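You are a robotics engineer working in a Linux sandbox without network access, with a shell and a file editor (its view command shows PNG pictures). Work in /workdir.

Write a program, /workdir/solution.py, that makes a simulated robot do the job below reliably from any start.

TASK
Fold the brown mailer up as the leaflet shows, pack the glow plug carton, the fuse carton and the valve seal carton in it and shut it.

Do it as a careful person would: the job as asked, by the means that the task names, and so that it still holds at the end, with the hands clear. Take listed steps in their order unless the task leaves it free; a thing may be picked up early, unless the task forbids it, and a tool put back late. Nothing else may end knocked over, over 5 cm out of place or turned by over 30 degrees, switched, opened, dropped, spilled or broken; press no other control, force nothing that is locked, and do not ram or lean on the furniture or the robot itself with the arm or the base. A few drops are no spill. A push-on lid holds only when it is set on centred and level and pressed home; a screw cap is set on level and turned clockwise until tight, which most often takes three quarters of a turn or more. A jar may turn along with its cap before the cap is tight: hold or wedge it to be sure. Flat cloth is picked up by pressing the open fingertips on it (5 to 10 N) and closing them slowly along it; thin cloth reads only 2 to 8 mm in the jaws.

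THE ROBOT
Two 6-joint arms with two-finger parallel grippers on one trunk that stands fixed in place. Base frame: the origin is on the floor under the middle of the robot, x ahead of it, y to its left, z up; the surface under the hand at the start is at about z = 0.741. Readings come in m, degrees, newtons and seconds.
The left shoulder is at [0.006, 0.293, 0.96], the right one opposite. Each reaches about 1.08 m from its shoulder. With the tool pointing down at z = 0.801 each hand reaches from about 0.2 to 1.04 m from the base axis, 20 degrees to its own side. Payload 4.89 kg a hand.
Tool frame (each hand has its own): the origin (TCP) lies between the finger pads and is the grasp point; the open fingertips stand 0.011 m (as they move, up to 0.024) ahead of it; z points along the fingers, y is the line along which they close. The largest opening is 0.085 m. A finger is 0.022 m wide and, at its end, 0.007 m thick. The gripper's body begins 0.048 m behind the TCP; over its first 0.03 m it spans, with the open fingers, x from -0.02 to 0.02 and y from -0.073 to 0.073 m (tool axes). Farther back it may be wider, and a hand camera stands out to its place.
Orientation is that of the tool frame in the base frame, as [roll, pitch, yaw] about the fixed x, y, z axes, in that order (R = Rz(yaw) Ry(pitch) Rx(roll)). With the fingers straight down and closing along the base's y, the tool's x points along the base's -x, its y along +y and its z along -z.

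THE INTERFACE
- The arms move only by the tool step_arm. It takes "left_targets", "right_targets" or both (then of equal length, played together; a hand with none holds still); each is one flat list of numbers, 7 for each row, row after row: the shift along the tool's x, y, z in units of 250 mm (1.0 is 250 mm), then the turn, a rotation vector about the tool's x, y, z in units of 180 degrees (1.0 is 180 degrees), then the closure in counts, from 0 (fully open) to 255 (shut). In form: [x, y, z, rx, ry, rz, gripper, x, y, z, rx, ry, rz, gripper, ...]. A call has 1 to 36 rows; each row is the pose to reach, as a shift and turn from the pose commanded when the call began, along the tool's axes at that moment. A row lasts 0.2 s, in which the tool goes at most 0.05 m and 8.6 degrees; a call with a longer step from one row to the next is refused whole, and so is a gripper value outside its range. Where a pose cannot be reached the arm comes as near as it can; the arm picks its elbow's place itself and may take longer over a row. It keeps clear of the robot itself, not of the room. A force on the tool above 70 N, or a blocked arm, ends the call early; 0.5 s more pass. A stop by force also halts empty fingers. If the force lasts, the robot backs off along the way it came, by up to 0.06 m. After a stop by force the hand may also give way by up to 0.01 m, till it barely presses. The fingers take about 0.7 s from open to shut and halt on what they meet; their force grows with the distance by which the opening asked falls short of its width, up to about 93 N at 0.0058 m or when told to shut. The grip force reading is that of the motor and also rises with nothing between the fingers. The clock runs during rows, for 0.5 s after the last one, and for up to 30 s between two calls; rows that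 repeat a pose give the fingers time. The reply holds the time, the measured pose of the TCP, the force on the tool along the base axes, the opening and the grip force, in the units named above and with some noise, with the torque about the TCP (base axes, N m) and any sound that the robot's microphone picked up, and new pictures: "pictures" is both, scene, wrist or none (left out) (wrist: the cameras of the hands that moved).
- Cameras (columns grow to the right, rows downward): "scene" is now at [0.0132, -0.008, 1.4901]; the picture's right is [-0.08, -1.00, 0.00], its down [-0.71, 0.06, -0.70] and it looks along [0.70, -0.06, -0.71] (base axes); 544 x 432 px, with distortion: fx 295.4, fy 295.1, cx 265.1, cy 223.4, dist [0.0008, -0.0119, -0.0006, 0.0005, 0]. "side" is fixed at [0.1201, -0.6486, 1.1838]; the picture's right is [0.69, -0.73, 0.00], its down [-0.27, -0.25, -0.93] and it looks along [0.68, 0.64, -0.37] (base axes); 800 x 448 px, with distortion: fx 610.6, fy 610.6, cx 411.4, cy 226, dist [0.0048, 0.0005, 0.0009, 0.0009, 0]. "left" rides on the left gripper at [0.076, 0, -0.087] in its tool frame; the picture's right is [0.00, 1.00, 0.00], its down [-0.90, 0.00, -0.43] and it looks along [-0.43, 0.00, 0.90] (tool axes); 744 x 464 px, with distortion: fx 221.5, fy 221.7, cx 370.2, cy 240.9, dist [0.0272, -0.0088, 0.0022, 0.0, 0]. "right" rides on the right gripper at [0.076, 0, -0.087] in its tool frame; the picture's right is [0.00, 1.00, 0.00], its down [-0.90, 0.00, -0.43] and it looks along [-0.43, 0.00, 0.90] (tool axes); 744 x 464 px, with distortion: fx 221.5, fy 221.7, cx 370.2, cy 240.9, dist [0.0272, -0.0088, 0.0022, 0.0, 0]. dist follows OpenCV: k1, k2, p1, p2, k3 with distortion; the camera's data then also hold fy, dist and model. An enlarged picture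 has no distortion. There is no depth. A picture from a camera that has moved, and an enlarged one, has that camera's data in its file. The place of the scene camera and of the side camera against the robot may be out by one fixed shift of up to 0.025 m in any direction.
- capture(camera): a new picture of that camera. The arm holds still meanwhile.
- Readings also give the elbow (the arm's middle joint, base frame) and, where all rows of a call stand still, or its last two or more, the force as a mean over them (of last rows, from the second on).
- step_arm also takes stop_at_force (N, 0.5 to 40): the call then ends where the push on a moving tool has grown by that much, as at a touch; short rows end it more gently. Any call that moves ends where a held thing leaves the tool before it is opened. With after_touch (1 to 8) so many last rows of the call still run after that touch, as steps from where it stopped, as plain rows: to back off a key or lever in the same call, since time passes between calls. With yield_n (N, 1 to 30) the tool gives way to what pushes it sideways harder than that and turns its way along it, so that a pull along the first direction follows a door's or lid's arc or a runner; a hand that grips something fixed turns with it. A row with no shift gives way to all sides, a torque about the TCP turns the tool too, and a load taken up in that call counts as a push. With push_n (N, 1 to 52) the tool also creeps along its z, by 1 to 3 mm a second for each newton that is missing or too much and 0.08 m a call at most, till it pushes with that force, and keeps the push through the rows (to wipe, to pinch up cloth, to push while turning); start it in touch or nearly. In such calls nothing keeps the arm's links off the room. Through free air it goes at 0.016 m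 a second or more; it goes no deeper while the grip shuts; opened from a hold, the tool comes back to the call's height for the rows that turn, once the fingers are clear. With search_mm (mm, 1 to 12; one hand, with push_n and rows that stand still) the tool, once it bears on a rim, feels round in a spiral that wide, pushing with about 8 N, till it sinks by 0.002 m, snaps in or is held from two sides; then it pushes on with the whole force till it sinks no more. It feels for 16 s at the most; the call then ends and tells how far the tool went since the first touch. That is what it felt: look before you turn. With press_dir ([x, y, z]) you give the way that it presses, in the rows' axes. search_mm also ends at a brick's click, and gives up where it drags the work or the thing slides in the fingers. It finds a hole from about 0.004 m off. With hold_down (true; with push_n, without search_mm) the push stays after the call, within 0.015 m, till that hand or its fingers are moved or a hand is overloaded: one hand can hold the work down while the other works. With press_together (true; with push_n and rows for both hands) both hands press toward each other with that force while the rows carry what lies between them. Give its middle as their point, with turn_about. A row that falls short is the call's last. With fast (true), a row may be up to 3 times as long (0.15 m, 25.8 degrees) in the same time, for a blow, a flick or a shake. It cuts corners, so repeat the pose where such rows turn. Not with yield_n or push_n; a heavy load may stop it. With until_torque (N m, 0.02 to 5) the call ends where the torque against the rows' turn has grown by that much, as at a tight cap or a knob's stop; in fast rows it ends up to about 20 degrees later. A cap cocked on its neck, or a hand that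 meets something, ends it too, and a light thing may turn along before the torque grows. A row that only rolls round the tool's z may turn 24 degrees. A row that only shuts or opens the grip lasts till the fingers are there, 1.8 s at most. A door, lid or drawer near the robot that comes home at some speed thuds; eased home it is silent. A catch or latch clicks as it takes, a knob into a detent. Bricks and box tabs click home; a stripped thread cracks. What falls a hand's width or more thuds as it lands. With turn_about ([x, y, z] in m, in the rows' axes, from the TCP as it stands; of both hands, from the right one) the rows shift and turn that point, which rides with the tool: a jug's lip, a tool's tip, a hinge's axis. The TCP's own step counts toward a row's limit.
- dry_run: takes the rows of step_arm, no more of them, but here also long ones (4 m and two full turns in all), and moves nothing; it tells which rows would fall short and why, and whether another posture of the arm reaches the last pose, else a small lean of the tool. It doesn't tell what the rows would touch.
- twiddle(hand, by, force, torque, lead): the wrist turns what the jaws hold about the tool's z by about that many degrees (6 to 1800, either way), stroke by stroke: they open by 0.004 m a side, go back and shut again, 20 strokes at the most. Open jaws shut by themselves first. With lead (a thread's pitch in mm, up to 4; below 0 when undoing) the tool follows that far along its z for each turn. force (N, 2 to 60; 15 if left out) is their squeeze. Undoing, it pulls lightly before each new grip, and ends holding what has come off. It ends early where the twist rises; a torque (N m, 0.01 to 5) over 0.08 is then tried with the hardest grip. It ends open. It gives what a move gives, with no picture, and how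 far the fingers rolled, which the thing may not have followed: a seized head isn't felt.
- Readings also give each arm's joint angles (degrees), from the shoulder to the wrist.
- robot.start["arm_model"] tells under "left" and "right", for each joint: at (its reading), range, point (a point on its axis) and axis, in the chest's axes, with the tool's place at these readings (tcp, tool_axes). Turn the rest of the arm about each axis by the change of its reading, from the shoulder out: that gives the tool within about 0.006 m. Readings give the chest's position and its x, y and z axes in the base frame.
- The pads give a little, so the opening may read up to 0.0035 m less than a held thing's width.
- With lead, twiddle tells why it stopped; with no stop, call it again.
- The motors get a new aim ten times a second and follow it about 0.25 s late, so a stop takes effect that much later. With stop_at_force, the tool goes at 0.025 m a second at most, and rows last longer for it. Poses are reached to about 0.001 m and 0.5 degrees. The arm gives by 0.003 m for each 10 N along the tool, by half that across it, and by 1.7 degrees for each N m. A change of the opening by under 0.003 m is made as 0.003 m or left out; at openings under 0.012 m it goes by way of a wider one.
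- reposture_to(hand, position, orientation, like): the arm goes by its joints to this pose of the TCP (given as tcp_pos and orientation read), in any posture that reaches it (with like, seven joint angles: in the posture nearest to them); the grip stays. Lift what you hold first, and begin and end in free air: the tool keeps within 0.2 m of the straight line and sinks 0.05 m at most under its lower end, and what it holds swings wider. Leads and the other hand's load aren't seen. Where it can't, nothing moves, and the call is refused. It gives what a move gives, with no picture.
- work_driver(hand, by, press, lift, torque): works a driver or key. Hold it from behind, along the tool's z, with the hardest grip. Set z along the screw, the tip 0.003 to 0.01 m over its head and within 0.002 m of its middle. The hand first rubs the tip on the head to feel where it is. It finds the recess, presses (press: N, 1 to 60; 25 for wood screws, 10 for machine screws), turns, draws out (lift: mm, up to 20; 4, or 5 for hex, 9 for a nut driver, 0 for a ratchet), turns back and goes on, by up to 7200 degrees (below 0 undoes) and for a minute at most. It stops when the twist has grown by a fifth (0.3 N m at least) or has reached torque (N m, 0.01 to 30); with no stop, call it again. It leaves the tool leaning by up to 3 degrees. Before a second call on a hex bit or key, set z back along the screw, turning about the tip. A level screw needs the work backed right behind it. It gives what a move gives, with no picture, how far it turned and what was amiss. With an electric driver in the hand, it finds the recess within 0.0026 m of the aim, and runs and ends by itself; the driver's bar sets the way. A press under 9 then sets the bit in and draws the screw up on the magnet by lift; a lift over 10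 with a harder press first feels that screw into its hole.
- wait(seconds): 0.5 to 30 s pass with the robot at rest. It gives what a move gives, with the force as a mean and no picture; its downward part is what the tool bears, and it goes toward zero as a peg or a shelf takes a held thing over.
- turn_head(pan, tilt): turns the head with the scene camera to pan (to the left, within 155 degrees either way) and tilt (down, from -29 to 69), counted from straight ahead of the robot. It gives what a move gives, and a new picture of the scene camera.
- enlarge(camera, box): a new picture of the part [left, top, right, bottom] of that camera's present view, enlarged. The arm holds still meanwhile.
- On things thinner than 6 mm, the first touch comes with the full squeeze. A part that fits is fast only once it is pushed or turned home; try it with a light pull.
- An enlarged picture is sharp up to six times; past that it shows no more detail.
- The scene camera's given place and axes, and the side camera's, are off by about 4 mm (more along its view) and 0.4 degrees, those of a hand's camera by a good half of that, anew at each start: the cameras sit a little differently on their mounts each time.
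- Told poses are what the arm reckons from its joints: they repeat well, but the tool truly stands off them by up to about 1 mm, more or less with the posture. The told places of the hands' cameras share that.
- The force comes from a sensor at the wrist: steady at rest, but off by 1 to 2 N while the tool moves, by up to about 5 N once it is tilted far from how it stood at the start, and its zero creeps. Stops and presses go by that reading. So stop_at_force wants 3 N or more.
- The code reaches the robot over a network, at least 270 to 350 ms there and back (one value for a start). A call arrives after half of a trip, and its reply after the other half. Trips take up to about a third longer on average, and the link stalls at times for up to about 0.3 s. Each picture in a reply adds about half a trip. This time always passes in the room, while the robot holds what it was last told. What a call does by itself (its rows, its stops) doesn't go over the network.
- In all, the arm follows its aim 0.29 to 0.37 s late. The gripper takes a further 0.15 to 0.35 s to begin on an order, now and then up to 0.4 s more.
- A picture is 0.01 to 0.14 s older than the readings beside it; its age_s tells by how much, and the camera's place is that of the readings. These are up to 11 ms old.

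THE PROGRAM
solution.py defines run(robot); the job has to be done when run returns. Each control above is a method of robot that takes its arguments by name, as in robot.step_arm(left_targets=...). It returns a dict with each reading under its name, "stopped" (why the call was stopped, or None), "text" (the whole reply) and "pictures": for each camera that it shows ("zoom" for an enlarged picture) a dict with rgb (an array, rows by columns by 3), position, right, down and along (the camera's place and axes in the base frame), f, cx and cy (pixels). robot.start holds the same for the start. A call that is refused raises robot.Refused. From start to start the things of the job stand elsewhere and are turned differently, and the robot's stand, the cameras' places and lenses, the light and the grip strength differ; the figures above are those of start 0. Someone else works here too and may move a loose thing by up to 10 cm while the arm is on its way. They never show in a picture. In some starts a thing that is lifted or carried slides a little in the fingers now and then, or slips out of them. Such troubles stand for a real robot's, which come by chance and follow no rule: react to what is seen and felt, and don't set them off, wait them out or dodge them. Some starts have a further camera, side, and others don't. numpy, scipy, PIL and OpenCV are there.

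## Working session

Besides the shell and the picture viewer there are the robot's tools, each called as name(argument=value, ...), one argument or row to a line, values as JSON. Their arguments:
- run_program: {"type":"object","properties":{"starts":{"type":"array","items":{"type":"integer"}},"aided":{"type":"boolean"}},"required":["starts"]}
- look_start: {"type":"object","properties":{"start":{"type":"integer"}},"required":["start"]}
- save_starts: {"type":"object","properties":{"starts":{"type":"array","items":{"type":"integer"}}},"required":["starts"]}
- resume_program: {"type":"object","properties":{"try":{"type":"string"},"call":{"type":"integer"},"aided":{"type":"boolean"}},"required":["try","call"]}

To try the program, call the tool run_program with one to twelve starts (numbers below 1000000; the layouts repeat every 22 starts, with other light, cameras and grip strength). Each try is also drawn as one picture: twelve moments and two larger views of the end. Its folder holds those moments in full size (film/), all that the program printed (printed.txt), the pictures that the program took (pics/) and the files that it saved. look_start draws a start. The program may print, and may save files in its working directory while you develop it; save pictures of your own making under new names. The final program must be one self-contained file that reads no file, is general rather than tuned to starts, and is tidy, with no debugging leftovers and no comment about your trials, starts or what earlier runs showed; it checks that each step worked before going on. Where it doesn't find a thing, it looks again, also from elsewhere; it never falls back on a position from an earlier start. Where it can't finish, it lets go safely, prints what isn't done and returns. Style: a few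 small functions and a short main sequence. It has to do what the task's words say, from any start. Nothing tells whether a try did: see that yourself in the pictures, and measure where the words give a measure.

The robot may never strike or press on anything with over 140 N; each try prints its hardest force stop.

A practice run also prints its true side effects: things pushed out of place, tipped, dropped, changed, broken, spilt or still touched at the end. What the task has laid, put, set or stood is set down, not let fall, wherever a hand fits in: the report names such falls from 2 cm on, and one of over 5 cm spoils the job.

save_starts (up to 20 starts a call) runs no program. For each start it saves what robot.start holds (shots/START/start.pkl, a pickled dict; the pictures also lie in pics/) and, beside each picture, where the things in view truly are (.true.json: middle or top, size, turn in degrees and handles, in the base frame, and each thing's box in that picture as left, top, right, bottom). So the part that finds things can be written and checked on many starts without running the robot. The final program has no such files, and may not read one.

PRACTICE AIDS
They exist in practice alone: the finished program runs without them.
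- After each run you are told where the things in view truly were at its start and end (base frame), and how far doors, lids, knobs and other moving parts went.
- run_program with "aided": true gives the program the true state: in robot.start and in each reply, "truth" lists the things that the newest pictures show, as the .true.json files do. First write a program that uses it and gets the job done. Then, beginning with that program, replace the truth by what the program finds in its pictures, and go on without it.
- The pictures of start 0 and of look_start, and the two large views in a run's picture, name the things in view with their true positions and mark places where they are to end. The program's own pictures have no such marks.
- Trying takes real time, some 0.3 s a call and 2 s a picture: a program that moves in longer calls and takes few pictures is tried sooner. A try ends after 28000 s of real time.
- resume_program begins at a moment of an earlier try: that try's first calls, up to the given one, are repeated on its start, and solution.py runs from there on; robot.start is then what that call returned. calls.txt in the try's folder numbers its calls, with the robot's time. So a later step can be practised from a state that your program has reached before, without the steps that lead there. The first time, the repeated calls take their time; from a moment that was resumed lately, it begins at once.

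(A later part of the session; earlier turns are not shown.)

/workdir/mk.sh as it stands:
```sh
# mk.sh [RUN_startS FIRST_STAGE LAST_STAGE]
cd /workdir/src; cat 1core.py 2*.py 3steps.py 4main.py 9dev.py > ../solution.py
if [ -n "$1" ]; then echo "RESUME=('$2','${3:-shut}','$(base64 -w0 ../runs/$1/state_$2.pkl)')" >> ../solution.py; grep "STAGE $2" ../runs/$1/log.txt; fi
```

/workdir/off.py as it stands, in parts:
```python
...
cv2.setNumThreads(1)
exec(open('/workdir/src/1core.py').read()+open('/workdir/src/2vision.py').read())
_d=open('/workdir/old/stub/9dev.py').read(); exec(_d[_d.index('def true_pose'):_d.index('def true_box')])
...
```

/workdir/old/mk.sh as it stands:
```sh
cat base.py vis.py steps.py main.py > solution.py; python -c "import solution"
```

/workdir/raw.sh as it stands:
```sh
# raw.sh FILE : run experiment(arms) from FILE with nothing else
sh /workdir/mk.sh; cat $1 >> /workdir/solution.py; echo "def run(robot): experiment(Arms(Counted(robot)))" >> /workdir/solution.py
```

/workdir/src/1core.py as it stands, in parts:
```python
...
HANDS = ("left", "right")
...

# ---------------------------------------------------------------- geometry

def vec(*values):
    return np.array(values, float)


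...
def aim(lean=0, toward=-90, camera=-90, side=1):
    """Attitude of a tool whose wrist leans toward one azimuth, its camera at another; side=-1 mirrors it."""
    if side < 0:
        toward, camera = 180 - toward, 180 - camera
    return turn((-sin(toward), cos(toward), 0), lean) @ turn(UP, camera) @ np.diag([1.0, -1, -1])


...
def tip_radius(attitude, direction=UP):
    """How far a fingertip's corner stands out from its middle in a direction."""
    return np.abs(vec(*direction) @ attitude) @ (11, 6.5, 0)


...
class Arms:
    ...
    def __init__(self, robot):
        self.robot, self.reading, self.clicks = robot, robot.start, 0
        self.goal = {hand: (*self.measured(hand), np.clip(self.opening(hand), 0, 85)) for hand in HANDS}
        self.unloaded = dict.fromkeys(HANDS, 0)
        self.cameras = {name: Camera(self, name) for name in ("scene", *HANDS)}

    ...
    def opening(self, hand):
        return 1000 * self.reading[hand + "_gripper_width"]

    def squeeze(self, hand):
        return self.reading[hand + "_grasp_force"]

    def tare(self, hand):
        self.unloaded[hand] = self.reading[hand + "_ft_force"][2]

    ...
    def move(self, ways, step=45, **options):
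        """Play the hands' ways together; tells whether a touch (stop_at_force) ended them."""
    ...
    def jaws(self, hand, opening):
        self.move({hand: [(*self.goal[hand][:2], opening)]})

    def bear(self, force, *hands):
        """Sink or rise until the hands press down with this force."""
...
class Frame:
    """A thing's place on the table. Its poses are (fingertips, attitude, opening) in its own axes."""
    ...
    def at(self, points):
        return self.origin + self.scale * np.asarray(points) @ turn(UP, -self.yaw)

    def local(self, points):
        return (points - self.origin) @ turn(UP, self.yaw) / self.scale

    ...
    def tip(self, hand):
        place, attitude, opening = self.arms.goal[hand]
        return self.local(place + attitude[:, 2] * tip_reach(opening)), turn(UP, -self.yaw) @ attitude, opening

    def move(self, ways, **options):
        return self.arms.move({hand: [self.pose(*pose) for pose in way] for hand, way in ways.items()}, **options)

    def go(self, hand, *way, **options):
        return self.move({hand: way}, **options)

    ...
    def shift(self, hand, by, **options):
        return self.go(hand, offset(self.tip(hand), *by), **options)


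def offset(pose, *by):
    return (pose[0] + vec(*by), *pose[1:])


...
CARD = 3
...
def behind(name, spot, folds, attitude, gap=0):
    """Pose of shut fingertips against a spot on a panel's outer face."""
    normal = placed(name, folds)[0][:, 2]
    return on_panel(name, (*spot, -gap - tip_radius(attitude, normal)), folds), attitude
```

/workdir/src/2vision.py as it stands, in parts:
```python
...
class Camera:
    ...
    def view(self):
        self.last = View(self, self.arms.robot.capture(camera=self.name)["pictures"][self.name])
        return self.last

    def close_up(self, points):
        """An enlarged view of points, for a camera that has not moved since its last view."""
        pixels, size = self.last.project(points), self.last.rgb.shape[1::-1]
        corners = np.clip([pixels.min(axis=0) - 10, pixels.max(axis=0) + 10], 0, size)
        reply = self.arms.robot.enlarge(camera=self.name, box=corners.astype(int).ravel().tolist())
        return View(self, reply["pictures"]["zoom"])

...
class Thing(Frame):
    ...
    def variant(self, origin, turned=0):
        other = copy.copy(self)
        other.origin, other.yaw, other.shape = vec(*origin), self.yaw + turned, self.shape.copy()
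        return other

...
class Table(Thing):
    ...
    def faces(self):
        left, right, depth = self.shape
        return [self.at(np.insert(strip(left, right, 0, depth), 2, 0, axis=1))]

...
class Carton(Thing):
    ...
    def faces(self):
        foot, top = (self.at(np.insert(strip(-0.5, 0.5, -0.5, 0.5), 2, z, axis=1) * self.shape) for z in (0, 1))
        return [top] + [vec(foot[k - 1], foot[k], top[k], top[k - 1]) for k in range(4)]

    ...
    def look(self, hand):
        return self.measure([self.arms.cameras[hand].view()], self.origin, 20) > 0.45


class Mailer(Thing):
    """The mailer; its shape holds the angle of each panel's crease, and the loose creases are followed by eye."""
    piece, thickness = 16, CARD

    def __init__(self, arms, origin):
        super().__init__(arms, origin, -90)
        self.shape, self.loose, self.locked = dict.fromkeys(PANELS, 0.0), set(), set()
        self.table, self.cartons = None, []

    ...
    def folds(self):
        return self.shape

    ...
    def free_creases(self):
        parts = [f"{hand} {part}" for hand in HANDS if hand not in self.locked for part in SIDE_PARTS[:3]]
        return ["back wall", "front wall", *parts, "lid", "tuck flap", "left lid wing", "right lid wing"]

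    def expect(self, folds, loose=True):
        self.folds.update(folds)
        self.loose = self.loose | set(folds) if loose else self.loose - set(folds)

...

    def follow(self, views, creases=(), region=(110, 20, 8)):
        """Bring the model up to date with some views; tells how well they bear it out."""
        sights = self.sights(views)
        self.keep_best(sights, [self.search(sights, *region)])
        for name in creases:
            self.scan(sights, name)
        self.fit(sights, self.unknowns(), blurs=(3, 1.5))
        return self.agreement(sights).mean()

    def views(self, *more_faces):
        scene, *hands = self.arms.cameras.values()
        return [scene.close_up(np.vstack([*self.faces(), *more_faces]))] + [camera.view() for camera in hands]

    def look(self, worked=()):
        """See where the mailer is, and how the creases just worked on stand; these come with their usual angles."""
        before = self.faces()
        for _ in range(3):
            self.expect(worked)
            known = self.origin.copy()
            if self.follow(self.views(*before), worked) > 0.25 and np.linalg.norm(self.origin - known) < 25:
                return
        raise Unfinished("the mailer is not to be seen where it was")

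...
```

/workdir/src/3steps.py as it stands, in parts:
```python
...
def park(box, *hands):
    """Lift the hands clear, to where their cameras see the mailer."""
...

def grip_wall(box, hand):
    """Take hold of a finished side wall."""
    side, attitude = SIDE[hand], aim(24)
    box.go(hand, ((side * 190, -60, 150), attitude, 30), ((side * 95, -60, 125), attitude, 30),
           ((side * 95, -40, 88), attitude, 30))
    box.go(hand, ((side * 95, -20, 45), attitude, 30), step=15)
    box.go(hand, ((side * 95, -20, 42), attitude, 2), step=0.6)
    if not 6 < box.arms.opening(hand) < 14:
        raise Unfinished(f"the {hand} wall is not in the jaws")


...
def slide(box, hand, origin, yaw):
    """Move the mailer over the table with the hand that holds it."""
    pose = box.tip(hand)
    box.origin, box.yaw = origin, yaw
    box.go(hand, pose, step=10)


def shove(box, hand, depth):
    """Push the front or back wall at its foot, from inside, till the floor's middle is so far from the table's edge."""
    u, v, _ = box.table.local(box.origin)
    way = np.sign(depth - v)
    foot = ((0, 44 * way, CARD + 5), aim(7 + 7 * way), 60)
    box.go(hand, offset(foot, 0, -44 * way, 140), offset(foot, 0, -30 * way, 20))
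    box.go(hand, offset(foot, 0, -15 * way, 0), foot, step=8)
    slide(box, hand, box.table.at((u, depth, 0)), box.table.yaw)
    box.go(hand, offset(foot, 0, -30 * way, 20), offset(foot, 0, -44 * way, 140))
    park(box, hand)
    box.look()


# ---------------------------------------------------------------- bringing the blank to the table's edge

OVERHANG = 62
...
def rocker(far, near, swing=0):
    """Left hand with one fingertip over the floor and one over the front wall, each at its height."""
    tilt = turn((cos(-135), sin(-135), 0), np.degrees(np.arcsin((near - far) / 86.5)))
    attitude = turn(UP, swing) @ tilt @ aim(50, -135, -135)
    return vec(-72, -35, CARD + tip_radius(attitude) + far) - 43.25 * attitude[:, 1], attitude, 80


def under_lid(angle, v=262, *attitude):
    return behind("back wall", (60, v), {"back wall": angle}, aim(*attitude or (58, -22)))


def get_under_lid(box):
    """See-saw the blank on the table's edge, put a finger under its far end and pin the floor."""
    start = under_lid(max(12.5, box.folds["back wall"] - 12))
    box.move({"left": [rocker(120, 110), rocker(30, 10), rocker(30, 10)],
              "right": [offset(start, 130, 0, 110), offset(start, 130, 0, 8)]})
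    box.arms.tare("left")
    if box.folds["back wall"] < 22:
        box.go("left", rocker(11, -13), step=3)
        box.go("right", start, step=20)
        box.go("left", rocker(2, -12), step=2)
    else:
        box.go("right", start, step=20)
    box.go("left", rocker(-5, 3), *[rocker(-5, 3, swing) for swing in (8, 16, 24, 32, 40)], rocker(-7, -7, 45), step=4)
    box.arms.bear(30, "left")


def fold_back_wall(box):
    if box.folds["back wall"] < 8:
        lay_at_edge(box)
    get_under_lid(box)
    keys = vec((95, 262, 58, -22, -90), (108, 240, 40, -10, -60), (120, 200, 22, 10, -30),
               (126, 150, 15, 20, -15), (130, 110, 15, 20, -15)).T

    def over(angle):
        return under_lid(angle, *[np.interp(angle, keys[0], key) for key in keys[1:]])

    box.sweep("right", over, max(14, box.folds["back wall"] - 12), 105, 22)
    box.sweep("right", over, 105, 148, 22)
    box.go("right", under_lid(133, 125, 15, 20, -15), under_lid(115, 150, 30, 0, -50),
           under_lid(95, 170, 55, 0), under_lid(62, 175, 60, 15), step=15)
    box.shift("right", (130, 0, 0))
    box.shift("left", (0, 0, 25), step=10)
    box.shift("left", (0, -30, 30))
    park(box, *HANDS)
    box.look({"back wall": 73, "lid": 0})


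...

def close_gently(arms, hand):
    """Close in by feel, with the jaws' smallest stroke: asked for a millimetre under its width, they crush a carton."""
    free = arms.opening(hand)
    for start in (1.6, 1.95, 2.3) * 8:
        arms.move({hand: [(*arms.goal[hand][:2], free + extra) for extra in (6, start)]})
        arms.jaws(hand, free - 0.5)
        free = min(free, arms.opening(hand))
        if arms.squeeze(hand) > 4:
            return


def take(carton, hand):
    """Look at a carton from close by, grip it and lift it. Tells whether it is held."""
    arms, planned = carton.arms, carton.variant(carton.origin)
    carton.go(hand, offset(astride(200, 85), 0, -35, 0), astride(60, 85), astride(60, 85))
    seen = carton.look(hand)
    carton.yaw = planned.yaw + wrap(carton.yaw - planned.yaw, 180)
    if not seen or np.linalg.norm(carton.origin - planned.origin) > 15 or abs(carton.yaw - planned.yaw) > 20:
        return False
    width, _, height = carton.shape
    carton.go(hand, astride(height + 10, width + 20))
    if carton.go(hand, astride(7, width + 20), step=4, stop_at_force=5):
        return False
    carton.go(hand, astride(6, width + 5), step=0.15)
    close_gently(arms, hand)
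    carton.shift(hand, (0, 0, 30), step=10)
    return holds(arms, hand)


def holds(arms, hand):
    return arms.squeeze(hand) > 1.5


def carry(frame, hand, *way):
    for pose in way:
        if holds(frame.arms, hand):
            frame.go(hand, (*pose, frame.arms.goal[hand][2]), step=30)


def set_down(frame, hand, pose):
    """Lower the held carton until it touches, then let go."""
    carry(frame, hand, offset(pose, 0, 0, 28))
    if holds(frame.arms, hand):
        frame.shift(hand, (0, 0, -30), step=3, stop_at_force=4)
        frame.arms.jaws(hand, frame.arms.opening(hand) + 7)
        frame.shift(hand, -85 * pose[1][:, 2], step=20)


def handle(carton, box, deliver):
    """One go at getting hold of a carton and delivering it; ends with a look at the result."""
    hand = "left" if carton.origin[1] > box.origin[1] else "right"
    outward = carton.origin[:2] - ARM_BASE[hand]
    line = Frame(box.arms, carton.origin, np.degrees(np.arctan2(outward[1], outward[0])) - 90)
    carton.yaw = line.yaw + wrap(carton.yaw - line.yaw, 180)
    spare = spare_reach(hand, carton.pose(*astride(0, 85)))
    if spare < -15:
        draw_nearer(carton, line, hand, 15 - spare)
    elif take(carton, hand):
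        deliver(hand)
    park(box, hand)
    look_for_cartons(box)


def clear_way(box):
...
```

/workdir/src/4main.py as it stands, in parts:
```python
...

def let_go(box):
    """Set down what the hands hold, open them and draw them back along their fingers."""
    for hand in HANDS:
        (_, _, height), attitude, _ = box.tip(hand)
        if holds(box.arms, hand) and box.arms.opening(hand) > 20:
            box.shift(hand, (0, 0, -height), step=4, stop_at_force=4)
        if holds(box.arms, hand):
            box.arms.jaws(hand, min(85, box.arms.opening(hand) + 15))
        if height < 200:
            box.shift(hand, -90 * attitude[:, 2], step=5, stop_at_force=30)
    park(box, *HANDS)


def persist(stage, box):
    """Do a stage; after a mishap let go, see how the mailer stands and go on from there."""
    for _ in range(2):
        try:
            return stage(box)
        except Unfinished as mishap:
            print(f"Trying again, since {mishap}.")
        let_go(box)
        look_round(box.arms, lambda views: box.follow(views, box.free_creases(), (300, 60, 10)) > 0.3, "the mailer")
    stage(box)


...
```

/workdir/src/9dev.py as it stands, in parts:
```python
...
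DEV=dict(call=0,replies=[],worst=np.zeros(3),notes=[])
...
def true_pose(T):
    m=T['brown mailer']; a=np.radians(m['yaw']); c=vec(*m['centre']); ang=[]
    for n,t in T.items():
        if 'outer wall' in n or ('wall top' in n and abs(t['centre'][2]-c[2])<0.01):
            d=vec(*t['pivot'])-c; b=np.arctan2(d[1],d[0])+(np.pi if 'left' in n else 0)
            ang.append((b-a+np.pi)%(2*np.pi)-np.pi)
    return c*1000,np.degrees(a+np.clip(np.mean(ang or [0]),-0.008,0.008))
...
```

resume_program(
  try="060_start133",
  call=39,
  aided=true,
)

```text
start 133: the program ran to its end; ended at 85 s after 17 calls; force stops 0; side effects: post box front is still touched; picture: runs/065_start133/film.png
truly, at the start (base frame, m): brown mailer middle [0.742, 0.064, 0.751], turned -54.0 degrees; glow plug carton middle [0.809, 0.407, 0.758], turned 148.0 degrees; brown mailer inside top [0.745, 0.066, 0.753], turned -54.0 degrees; fuse carton middle [0.878, -0.226, 0.758], turned -38.0 degrees; valve seal carton middle [0.935, -0.333, 0.758], turned -141.0 degrees; brown mailer left inner wall middle [0.62, 0.232, 0.751], turned to 0.0 degrees (shut 90.0, open 0.0); brown mailer left wall top middle [0.642, 0.202, 0.751], turned to 0.0 degrees (shut 90.0, open 0.0); brown mailer left outer wall middle [0.664, 0.172, 0.751], turned to -0.0 degrees (shut 90.0, open 0.0); brown mailer left back ear middle [0.744, 0.214, 0.751], turned to 0.0 degrees (shut 90.0, open 0.0); brown mailer left front ear middle [0.599, 0.109, 0.751], turned to -0.0 degrees (shut 90.0, open 0.0); brown mailer left lid wing middle [0.822, 0.261, 0.751], turned to 0.0 degrees (shut 90.0, open 0.0); brown mailer back wall middle [0.816, 0.117, 0.751], turned to -0.0 degrees (shut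 90.0, open 0.0); brown mailer front wall middle [0.668, 0.011, 0.751], turned to 0.0 degrees (shut 90.0, open 0.0); brown mailer lid middle [0.888, 0.17, 0.751], turned to -0.0 degrees (shut 90.0, open 0.0)
truly, at the end (base frame, m): brown mailer middle [0.665, 0.068, 0.788], turned -92.0 degrees; glow plug carton middle [0.809, 0.407, 0.758], turned 148.0 degrees; brown mailer inside top [0.667, 0.068, 0.792], turned -92.0 degrees; fuse carton middle [0.878, -0.226, 0.758], turned -38.0 degrees; valve seal carton middle [0.935, -0.333, 0.758], turned -141.0 degrees; brown mailer front wall middle [0.59, 0.072, 0.737], turned to -3.6 degrees (shut 90.0, open 0.0); brown mailer left front ear middle [0.594, 0.192, 0.741], turned to 0.0 degrees (shut 90.0, open 0.0); brown mailer left outer wall middle [0.669, 0.201, 0.792], turned to -0.0 degrees (shut 90.0, open 0.0); brown mailer left wall top middle [0.67, 0.239, 0.793], turned to 0.0 degrees (shut 90.0, open 0.0); brown mailer back wall middle [0.742, 0.065, 0.837], turned to -0.7 degrees (shut 90.0, open 0.0); brown mailer right lid wing middle [0.814, -0.051, 0.882], turned to 0.0 degrees (shut 90.0, open 0.0); brown mailer right front ear middle [0.587, -0.048, 0.735], turned to 0.0 degrees (shut 90.0, open 0.0); brown mailer left back ear middle [0.744, 0.185, 0.839], turned to 0.0 degrees (shut 90.0, open 0.0); brown mailer left inner wall middle [0.671, 0.276, 0.793], turned to 0.0 degrees (shut 90.0, open 0.0); brown mailer right outer wall middle [0.661, -0.064, 0.785], turned to -0.0 degrees (shut 90.0, open 0.0); brown mailer right back ear middle [0.737, -0.055, 0.833], turned to 0.0 degrees (shut 90.0, open 0.0)
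truly, parts that move: brown mailer left inner wall turns from 90 (shut) to 0 (open) degrees: 0 at the start, 0 to 0 on the way, 0 at the end; brown mailer left wall top turns from 90 (shut) to 0 (open) degrees: 0 at the start, 0 to 0 on the way, 0 at the end; brown mailer left outer wall turns from 90 (shut) to 0 (open) degrees: -0 at the start, -0 to -0 on the way, -0 at the end; brown mailer left back ear turns from 90 (shut) to 0 (open) degrees: 0 at the start, 0 to 0 on the way, 0 at the end; brown mailer left front ear turns from 90 (shut) to 0 (open) degrees: -0 at the start, -0 to -0 on the way, 0 at the end; brown mailer left lid wing turns from 90 (shut) to 0 (open) degrees: 0 at the start, 0 to 0 on the way, 0 at the end; brown mailer back wall turns from 90 (shut) to 0 (open) degrees: -0 at the start, -0.7 to -0 on the way, -0.7 at the end; brown mailer front wall turns from 90 (shut) to 0 (open) degrees: 0 at the start, -3.6 to 0 on the way, -3.6 at the end
tip [-40.9 -66.3  33.1] planned [-42.2 -64.8  32.7]
(11, -13) [-42.6 -64.4  11.9] [ 0.8 -1.1  1.7]  [-3.  17.1] None  [203.6   8.1] None fw [-90.   -5.9] -3.5
(14, -13) [-42.9 -64.1  13.5] [-0.9 -0.7  1.2]  [-2.  17.1] None  [203.6   8.1] None fw [-90.   -5.9] -3.5
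(14, -16) [-43.3 -63.7  12.2] [-0.4 -1.2  1.4]  [-5.  24.1] None  [203.6   8.1] None fw [-89.   -7.9] -3.5
(17, -19) [-44.2 -62.8  12.4] [-0.9 -1.2  1. ]  [-7.  31.1] None  [203.6   8.1] None fw [-88.   -9.9] -3.5
(20, -22) [-45.3 -61.7  12.5] [-1.4 -0.1  0.3]  [-11.   38.1] None  [203.6   8.1] None fw [-86.  -12.9] -3.6
```

```bash
cd /workdir && cat > tmp/e1.py <<'E'
def experiment(arms):
    r=arms.robot; P=[]
    t={t['name']:t for t in r.capture(camera='scene')['truth']}; c,y=true_pose(t); box=Frame(arms,c-(0,0,1.5),y); DEV['box']=box
    arms.goal['left']=(*arms.goal['left'][:2],80); arms.goal['right']=(*arms.goal['right'][:2],0)
    box.origin+=box.at(box.tip('left')[0])-box.at(rocker(30,10)[0])
    S=arms.cameras['scene']; S.view()
    def pic():
        P.append(np.vstack([cv2.resize(S.close_up(box.at(vec((-150,-100,0),(260,-100,0),(0,330,120)))).rgb,(400,300)),cv2.resize(arms.cameras['right'].view().rgb,(400,250))]))
    start=under_lid(12.5)
    box.go("left", rocker(11, -13), step=3)
    box.go("right", start, step=20); pic()
    box.go("left", rocker(2, -12), step=2); pic()
    box.go("left", rocker(-5, 3),step=4); pic()
    box.go("left", *[rocker(-5, 3, swing) for swing in (8, 16, 24, 32, 40)], rocker(-7, -7, 45), step=4); pic()
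    cv2.imwrite('t.png',np.hstack(P)[...,::-1])
E
sh raw.sh tmp/e1.py
```

```text
(no output)
```

resume_program(
  try="060_start133",
  call=39,
  aided=true,
)

```text
start 133: the program ran to its end; ended at 88 s after 15 calls; force stops 0; side effects: post box is still touched; picture: runs/066_start133/film.png
truly, at the start (base frame, m): brown mailer middle [0.742, 0.064, 0.751], turned -54.0 degrees; glow plug carton middle [0.809, 0.407, 0.758], turned 148.0 degrees; brown mailer inside top [0.745, 0.066, 0.753], turned -54.0 degrees; fuse carton middle [0.878, -0.226, 0.758], turned -38.0 degrees; valve seal carton middle [0.935, -0.333, 0.758], turned -141.0 degrees; brown mailer left inner wall middle [0.62, 0.232, 0.751], turned to 0.0 degrees (shut 90.0, open 0.0); brown mailer left wall top middle [0.642, 0.202, 0.751], turned to 0.0 degrees (shut 90.0, open 0.0); brown mailer left outer wall middle [0.664, 0.172, 0.751], turned to -0.0 degrees (shut 90.0, open 0.0); brown mailer left back ear middle [0.744, 0.214, 0.751], turned to 0.0 degrees (shut 90.0, open 0.0); brown mailer left front ear middle [0.599, 0.109, 0.751], turned to -0.0 degrees (shut 90.0, open 0.0); brown mailer left lid wing middle [0.822, 0.261, 0.751], turned to 0.0 degrees (shut 90.0, open 0.0); brown mailer back wall middle [0.816, 0.117, 0.751], turned to -0.0 degrees (shut 90.0, open 0.0); brown mailer front wall middle [0.668, 0.011, 0.751], turned to 0.0 degrees (shut 90.0, open 0.0); brown mailer lid middle [0.888, 0.17, 0.751], turned to -0.0 degrees (shut 90.0, open 0.0)
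truly, at the end (base frame, m): brown mailer middle [0.678, 0.057, 0.751], turned -83.0 degrees; glow plug carton middle [0.809, 0.407, 0.758], turned 148.0 degrees; brown mailer inside top [0.682, 0.057, 0.753], turned -83.0 degrees; fuse carton middle [0.878, -0.226, 0.758], turned -38.0 degrees; valve seal carton middle [0.935, -0.333, 0.758], turned -141.0 degrees; brown mailer front wall middle [0.588, 0.046, 0.752], turned to 1.2 degrees (shut 90.0, open 0.0); brown mailer right lid wing middle [0.87, -0.033, 0.751], turned to 0.0 degrees (shut 90.0, open 0.0); brown mailer left front ear middle [0.574, 0.165, 0.752], turned to 0.1 degrees (shut 90.0, open 0.0); brown mailer left outer wall middle [0.662, 0.189, 0.751], turned to 0.2 degrees (shut 90.0, open 0.0); brown mailer tuck flap middle [0.942, 0.089, 0.751], turned to 0.5 degrees (shut 90.0, open 0.0); brown mailer lid middle [0.857, 0.079, 0.751], turned to -0.0 degrees (shut 90.0, open 0.0); brown mailer left wall top middle [0.657, 0.226, 0.751], turned to 0.0 degrees (shut 90.0, open 0.0); brown mailer back wall middle [0.768, 0.068, 0.751], turned to 0.0 degrees (shut 90.0, open 0.0); brown mailer left back ear middle [0.752, 0.187, 0.751], turned to 0.0 degrees (shut 90.0, open 0.0); brown mailer right back ear middle [0.781, -0.052, 0.751], turned to 0.0 degrees (shut 90.0, open 0.0); brown mailer right front ear middle [0.603, -0.073, 0.752], turned to 0.0 degrees (shut 90.0, open 0.0)
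truly, parts that move: brown mailer left inner wall turns from 90 (shut) to 0 (open) degrees: 0 at the start, 0 to 0 on the way, 0 at the end; brown mailer left wall top turns from 90 (shut) to 0 (open) degrees: 0 at the start, 0 to 0 on the way, 0 at the end; brown mailer left outer wall turns from 90 (shut) to 0 (open) degrees: -0 at the start, -0 to 0.2 on the way, 0.2 at the end; brown mailer left back ear turns from 90 (shut) to 0 (open) degrees: 0 at the start, 0 to 0 on the way, 0 at the end; brown mailer left front ear turns from 90 (shut) to 0 (open) degrees: -0 at the start, -0 to 0.1 on the way, 0.1 at the end; brown mailer left lid wing turns from 90 (shut) to 0 (open) degrees: 0 at the start, 0 to 0 on the way, 0 at the end; brown mailer back wall turns from 90 (shut) to 0 (open) degrees: -0 at the start, -0.8 to 9 on the way, 0 at the end; brown mailer front wall turns from 90 (shut) to 0 (open) degrees: 0 at the start, -4 to 2.3 on the way, 1.2 at the end
[ WARN:0@29.602] global loadsave.cpp:1063 imwrite_ Unsupported depth image for selected encoder is fallbacked to CV_8U.
```

View /workdir/runs/066_start133/t.png

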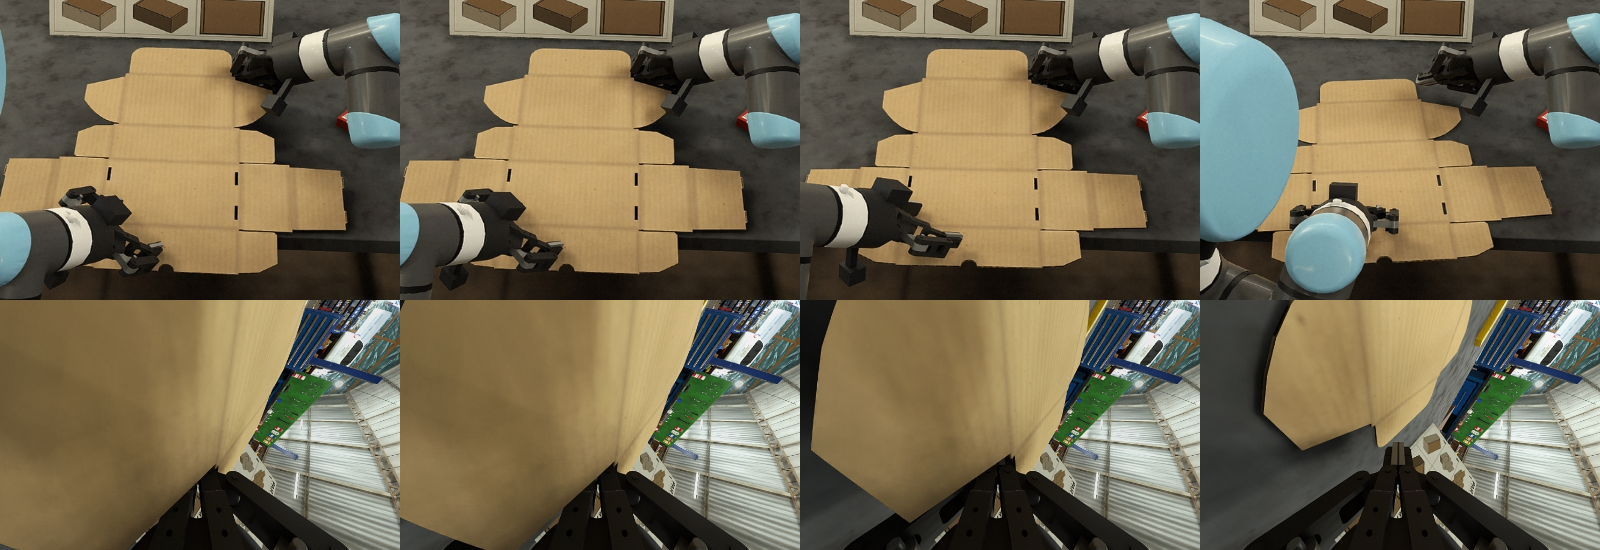

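```bash
cd /workdir && python3 - <<'E'
def sub(p,*pairs):
    s=open(p).read()
    for a,b in pairs:
        assert s.count(a)==1,(s.count(a),a); s=s.replace(a,b)
    open(p,'w').write(s)
open('tmp/ed.py','w').write('''def sub(p,*pairs):
    p='/workdir/src/'+p; s=open(p).read()
    for a,b in pairs:
        assert s.count(a)==1,(s.count(a),a); s=s.replace(a,b)
    open(p,'w').write(s)
def cut(p,a,b,new):
    p='/workdir/src/'+p; s=open(p).read(); i=s.index(a); j=s.index(b,i+1) if b else len(s)
    open(p,'w').write(s[:i]+new+s[j:])
''')
import sys; sys.path.insert(0,'tmp'); from ed import *
cut('3steps.py','def shove(','# -------','''def shove(box, hand, depth):
    """Push the front or back wall at its foot, from inside, till the floor's middle is so far from the table's edge."""
    u, v, _ = box.table.local(box.origin)
    way = np.sign(depth - v)
    attitude = aim(5 + 5 * way)
    foot = ((0, 44 * way, CARD + tip_radius(attitude)), attitude, 60)
    box.go(hand, offset(foot, 0, -44 * way, 140), offset(foot, 0, -30 * way, 24))
    box.go(hand, offset(foot, 0, -12 * way, 4), foot, step=8)
    slide(box, hand, box.table.at((u, depth, 0)), box.table.yaw)
    box.go(hand, offset(foot, 0, -4 * way, 6), offset(foot, 0, -30 * way, 24), offset(foot, 0, -44 * way, 140))
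    park(box, hand)
    box.look()


''')
cut('3steps.py','def under_lid(','def fold_back_wall','''def under_lid(angle, v=262, *attitude):
    spot = np.interp(angle, (45, 90), (45, 60)), v
    return behind("back wall", spot, {"back wall": angle}, aim(*attitude or (58, -22)))


def get_under_lid(box):
    """See-saw the blank on the table's edge, put a finger under its far end and pin the floor."""
    edge = box.variant(box.at((0, OVERHANG - box.table.local(box.origin)[1], 0)))
    start = under_lid(max(12.5, box.folds["back wall"] - 12))
    edge.move({"left": [rocker(120, 110), rocker(30, 10), rocker(30, 10)],
               "right": [offset(start, 145, 0, 110), offset(start, 145, 0, 8)]})
    box.arms.tare("left")
    flat = box.folds["back wall"] < 22
    if flat:
        edge.go("left", rocker(11, -13), step=3)
    box.go("right", offset(start, 15, 0, 0), step=20)
    if flat:
        edge.go("left", rocker(2, -12), step=2)
    edge.go("left", rocker(-5, 3), rocker(-5, 3, 8), rocker(-5, 3, 16), step=4)
    box.go("right", start, step=8)
    edge.go("left", *[rocker(-5, 3, swing) for swing in (24, 32, 40)], rocker(-7, -7, 45), step=4)
    box.arms.bear(30, "left")


''')
cut('3steps.py','def close_gently','def take(','''def close_gently(arms, hand):
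    """Close in by the jaws' smallest stroke till it falls short: asked for a millimetre less, they crush a carton."""
    free = arms.opening(hand)
    for start in (1.6, 1.95, 2.3) * 8:
        arms.move({hand: [(*arms.goal[hand][:2], free + extra) for extra in (6, start)]})
        before = arms.opening(hand)
        arms.jaws(hand, free - 0.5)
        free = min(free, arms.opening(hand))
        if arms.squeeze(hand) > 4 or 0.8 < before - arms.opening(hand) < 2.15:
            break
    arms.gripped[hand] = free


''')
cut('3steps.py','def holds(','def carry','')
sub('3steps.py',('return holds(arms, hand)','return arms.holds(hand) and arms.opening(hand) > width - 6'),
 ('        if holds(frame.arms, hand):\n            frame.go','        if frame.arms.holds(hand):\n            frame.go'),
 ('    if holds(frame.arms, hand):\n','    if frame.arms.holds(hand):\n'),
 ('''        frame.shift(hand, (0, 0, -30), step=3, stop_at_force=4)
        frame.arms.jaws(hand, frame.arms.opening(hand) + 7)
''','''        frame.shift(hand, (0, 0, -30), step=3, stop_at_force=4)
        frame.arms.jaws(hand, frame.arms.gripped.pop(hand) + 7)
'''),
 ('''        deliver(hand)
    park(box, hand)
''','''        deliver(hand)
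    let_go(box, hand)
'''),
 ('''def grip_wall(''','''def let_go(box, *hands):
    """Set down what the hands hold, open them and draw them back along their fingers."""
    arms = box.arms
    for hand in hands:
        if arms.holds(hand):
            box.shift(hand, (0, 0, -box.tip(hand)[0][2]), step=4, stop_at_force=4)
        if arms.gripped.pop(hand, 0) or arms.squeeze(hand) > 1.5:
            arms.jaws(hand, min(85, arms.opening(hand) + 15))
        (_, _, height), attitude, _ = box.tip(hand)
        if height < 200:
            box.shift(hand, -90 * attitude[:, 2], step=5, stop_at_force=30)
    park(box, *hands)


def grip_wall('''))
sub('3steps.py',('''        deliver(hand)
    let_go(box, hand)
''','''        deliver(hand)
    if hand in box.arms.gripped:
        let_go(box, hand)
    park(box, hand)
'''),('''            box.shift(hand, -90 * attitude[:, 2], step=5, stop_at_force=30)
    park(box, *hands)
''','''            box.shift(hand, -90 * attitude[:, 2], step=5, stop_at_force=30)
    park(box, *hands)
'''))
cut('4main.py','def let_go','def persist','')
sub('4main.py',('        let_go(box)\n        look','        let_go(box, *HANDS)\n        look'),('            let_go(box)','            let_go(box, *HANDS)'))
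sub('1core.py',('        self.unloaded = dict.fromkeys(HANDS, 0)\n','        self.unloaded, self.gripped = dict.fromkeys(HANDS, 0), {}\n'),
('''    def tare(''','''    def holds(self, hand):
        """Whether a carton is still in the jaws, which close further once it has slipped out."""
        return hand in self.gripped and (self.opening(hand) > self.gripped[hand] - 0.7 or self.squeeze(hand) > 1.5)

    def tare('''))
sub('2vision.py',('''        return ["back wall", "front wall", *parts, "lid",''','''        walls = [] if self.locked else ["back wall", "front wall"]
        return [*walls, *parts, "lid",'''),
('''        before = self.faces()
        for _ in range(3):
            self.expect(worked)
            known = self.origin.copy()
            if self.follow(self.views(*before), worked) > 0.25 and np.linalg.norm(self.origin - known) < 25:
''','''        before = self.faces()
        for region in NEAR, WIDE, NEAR:
            self.expect(worked)
            known = self.origin.copy()
            if self.follow(self.views(*before), worked, region) > 0.25 and np.linalg.norm(self.origin - known) < 25:
'''),('region=(110, 20, 8)','region=NEAR'),
('''class Mailer(Thing):''','''NEAR, WIDE = (110, 20, 8), (300, 60, 10)


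class Mailer(Thing):'''))
sub('4main.py',('(300, 60, 10)','WIDE'))
E
sh mk.sh; python3 -c "import solution"
```

```text
(no output)
```

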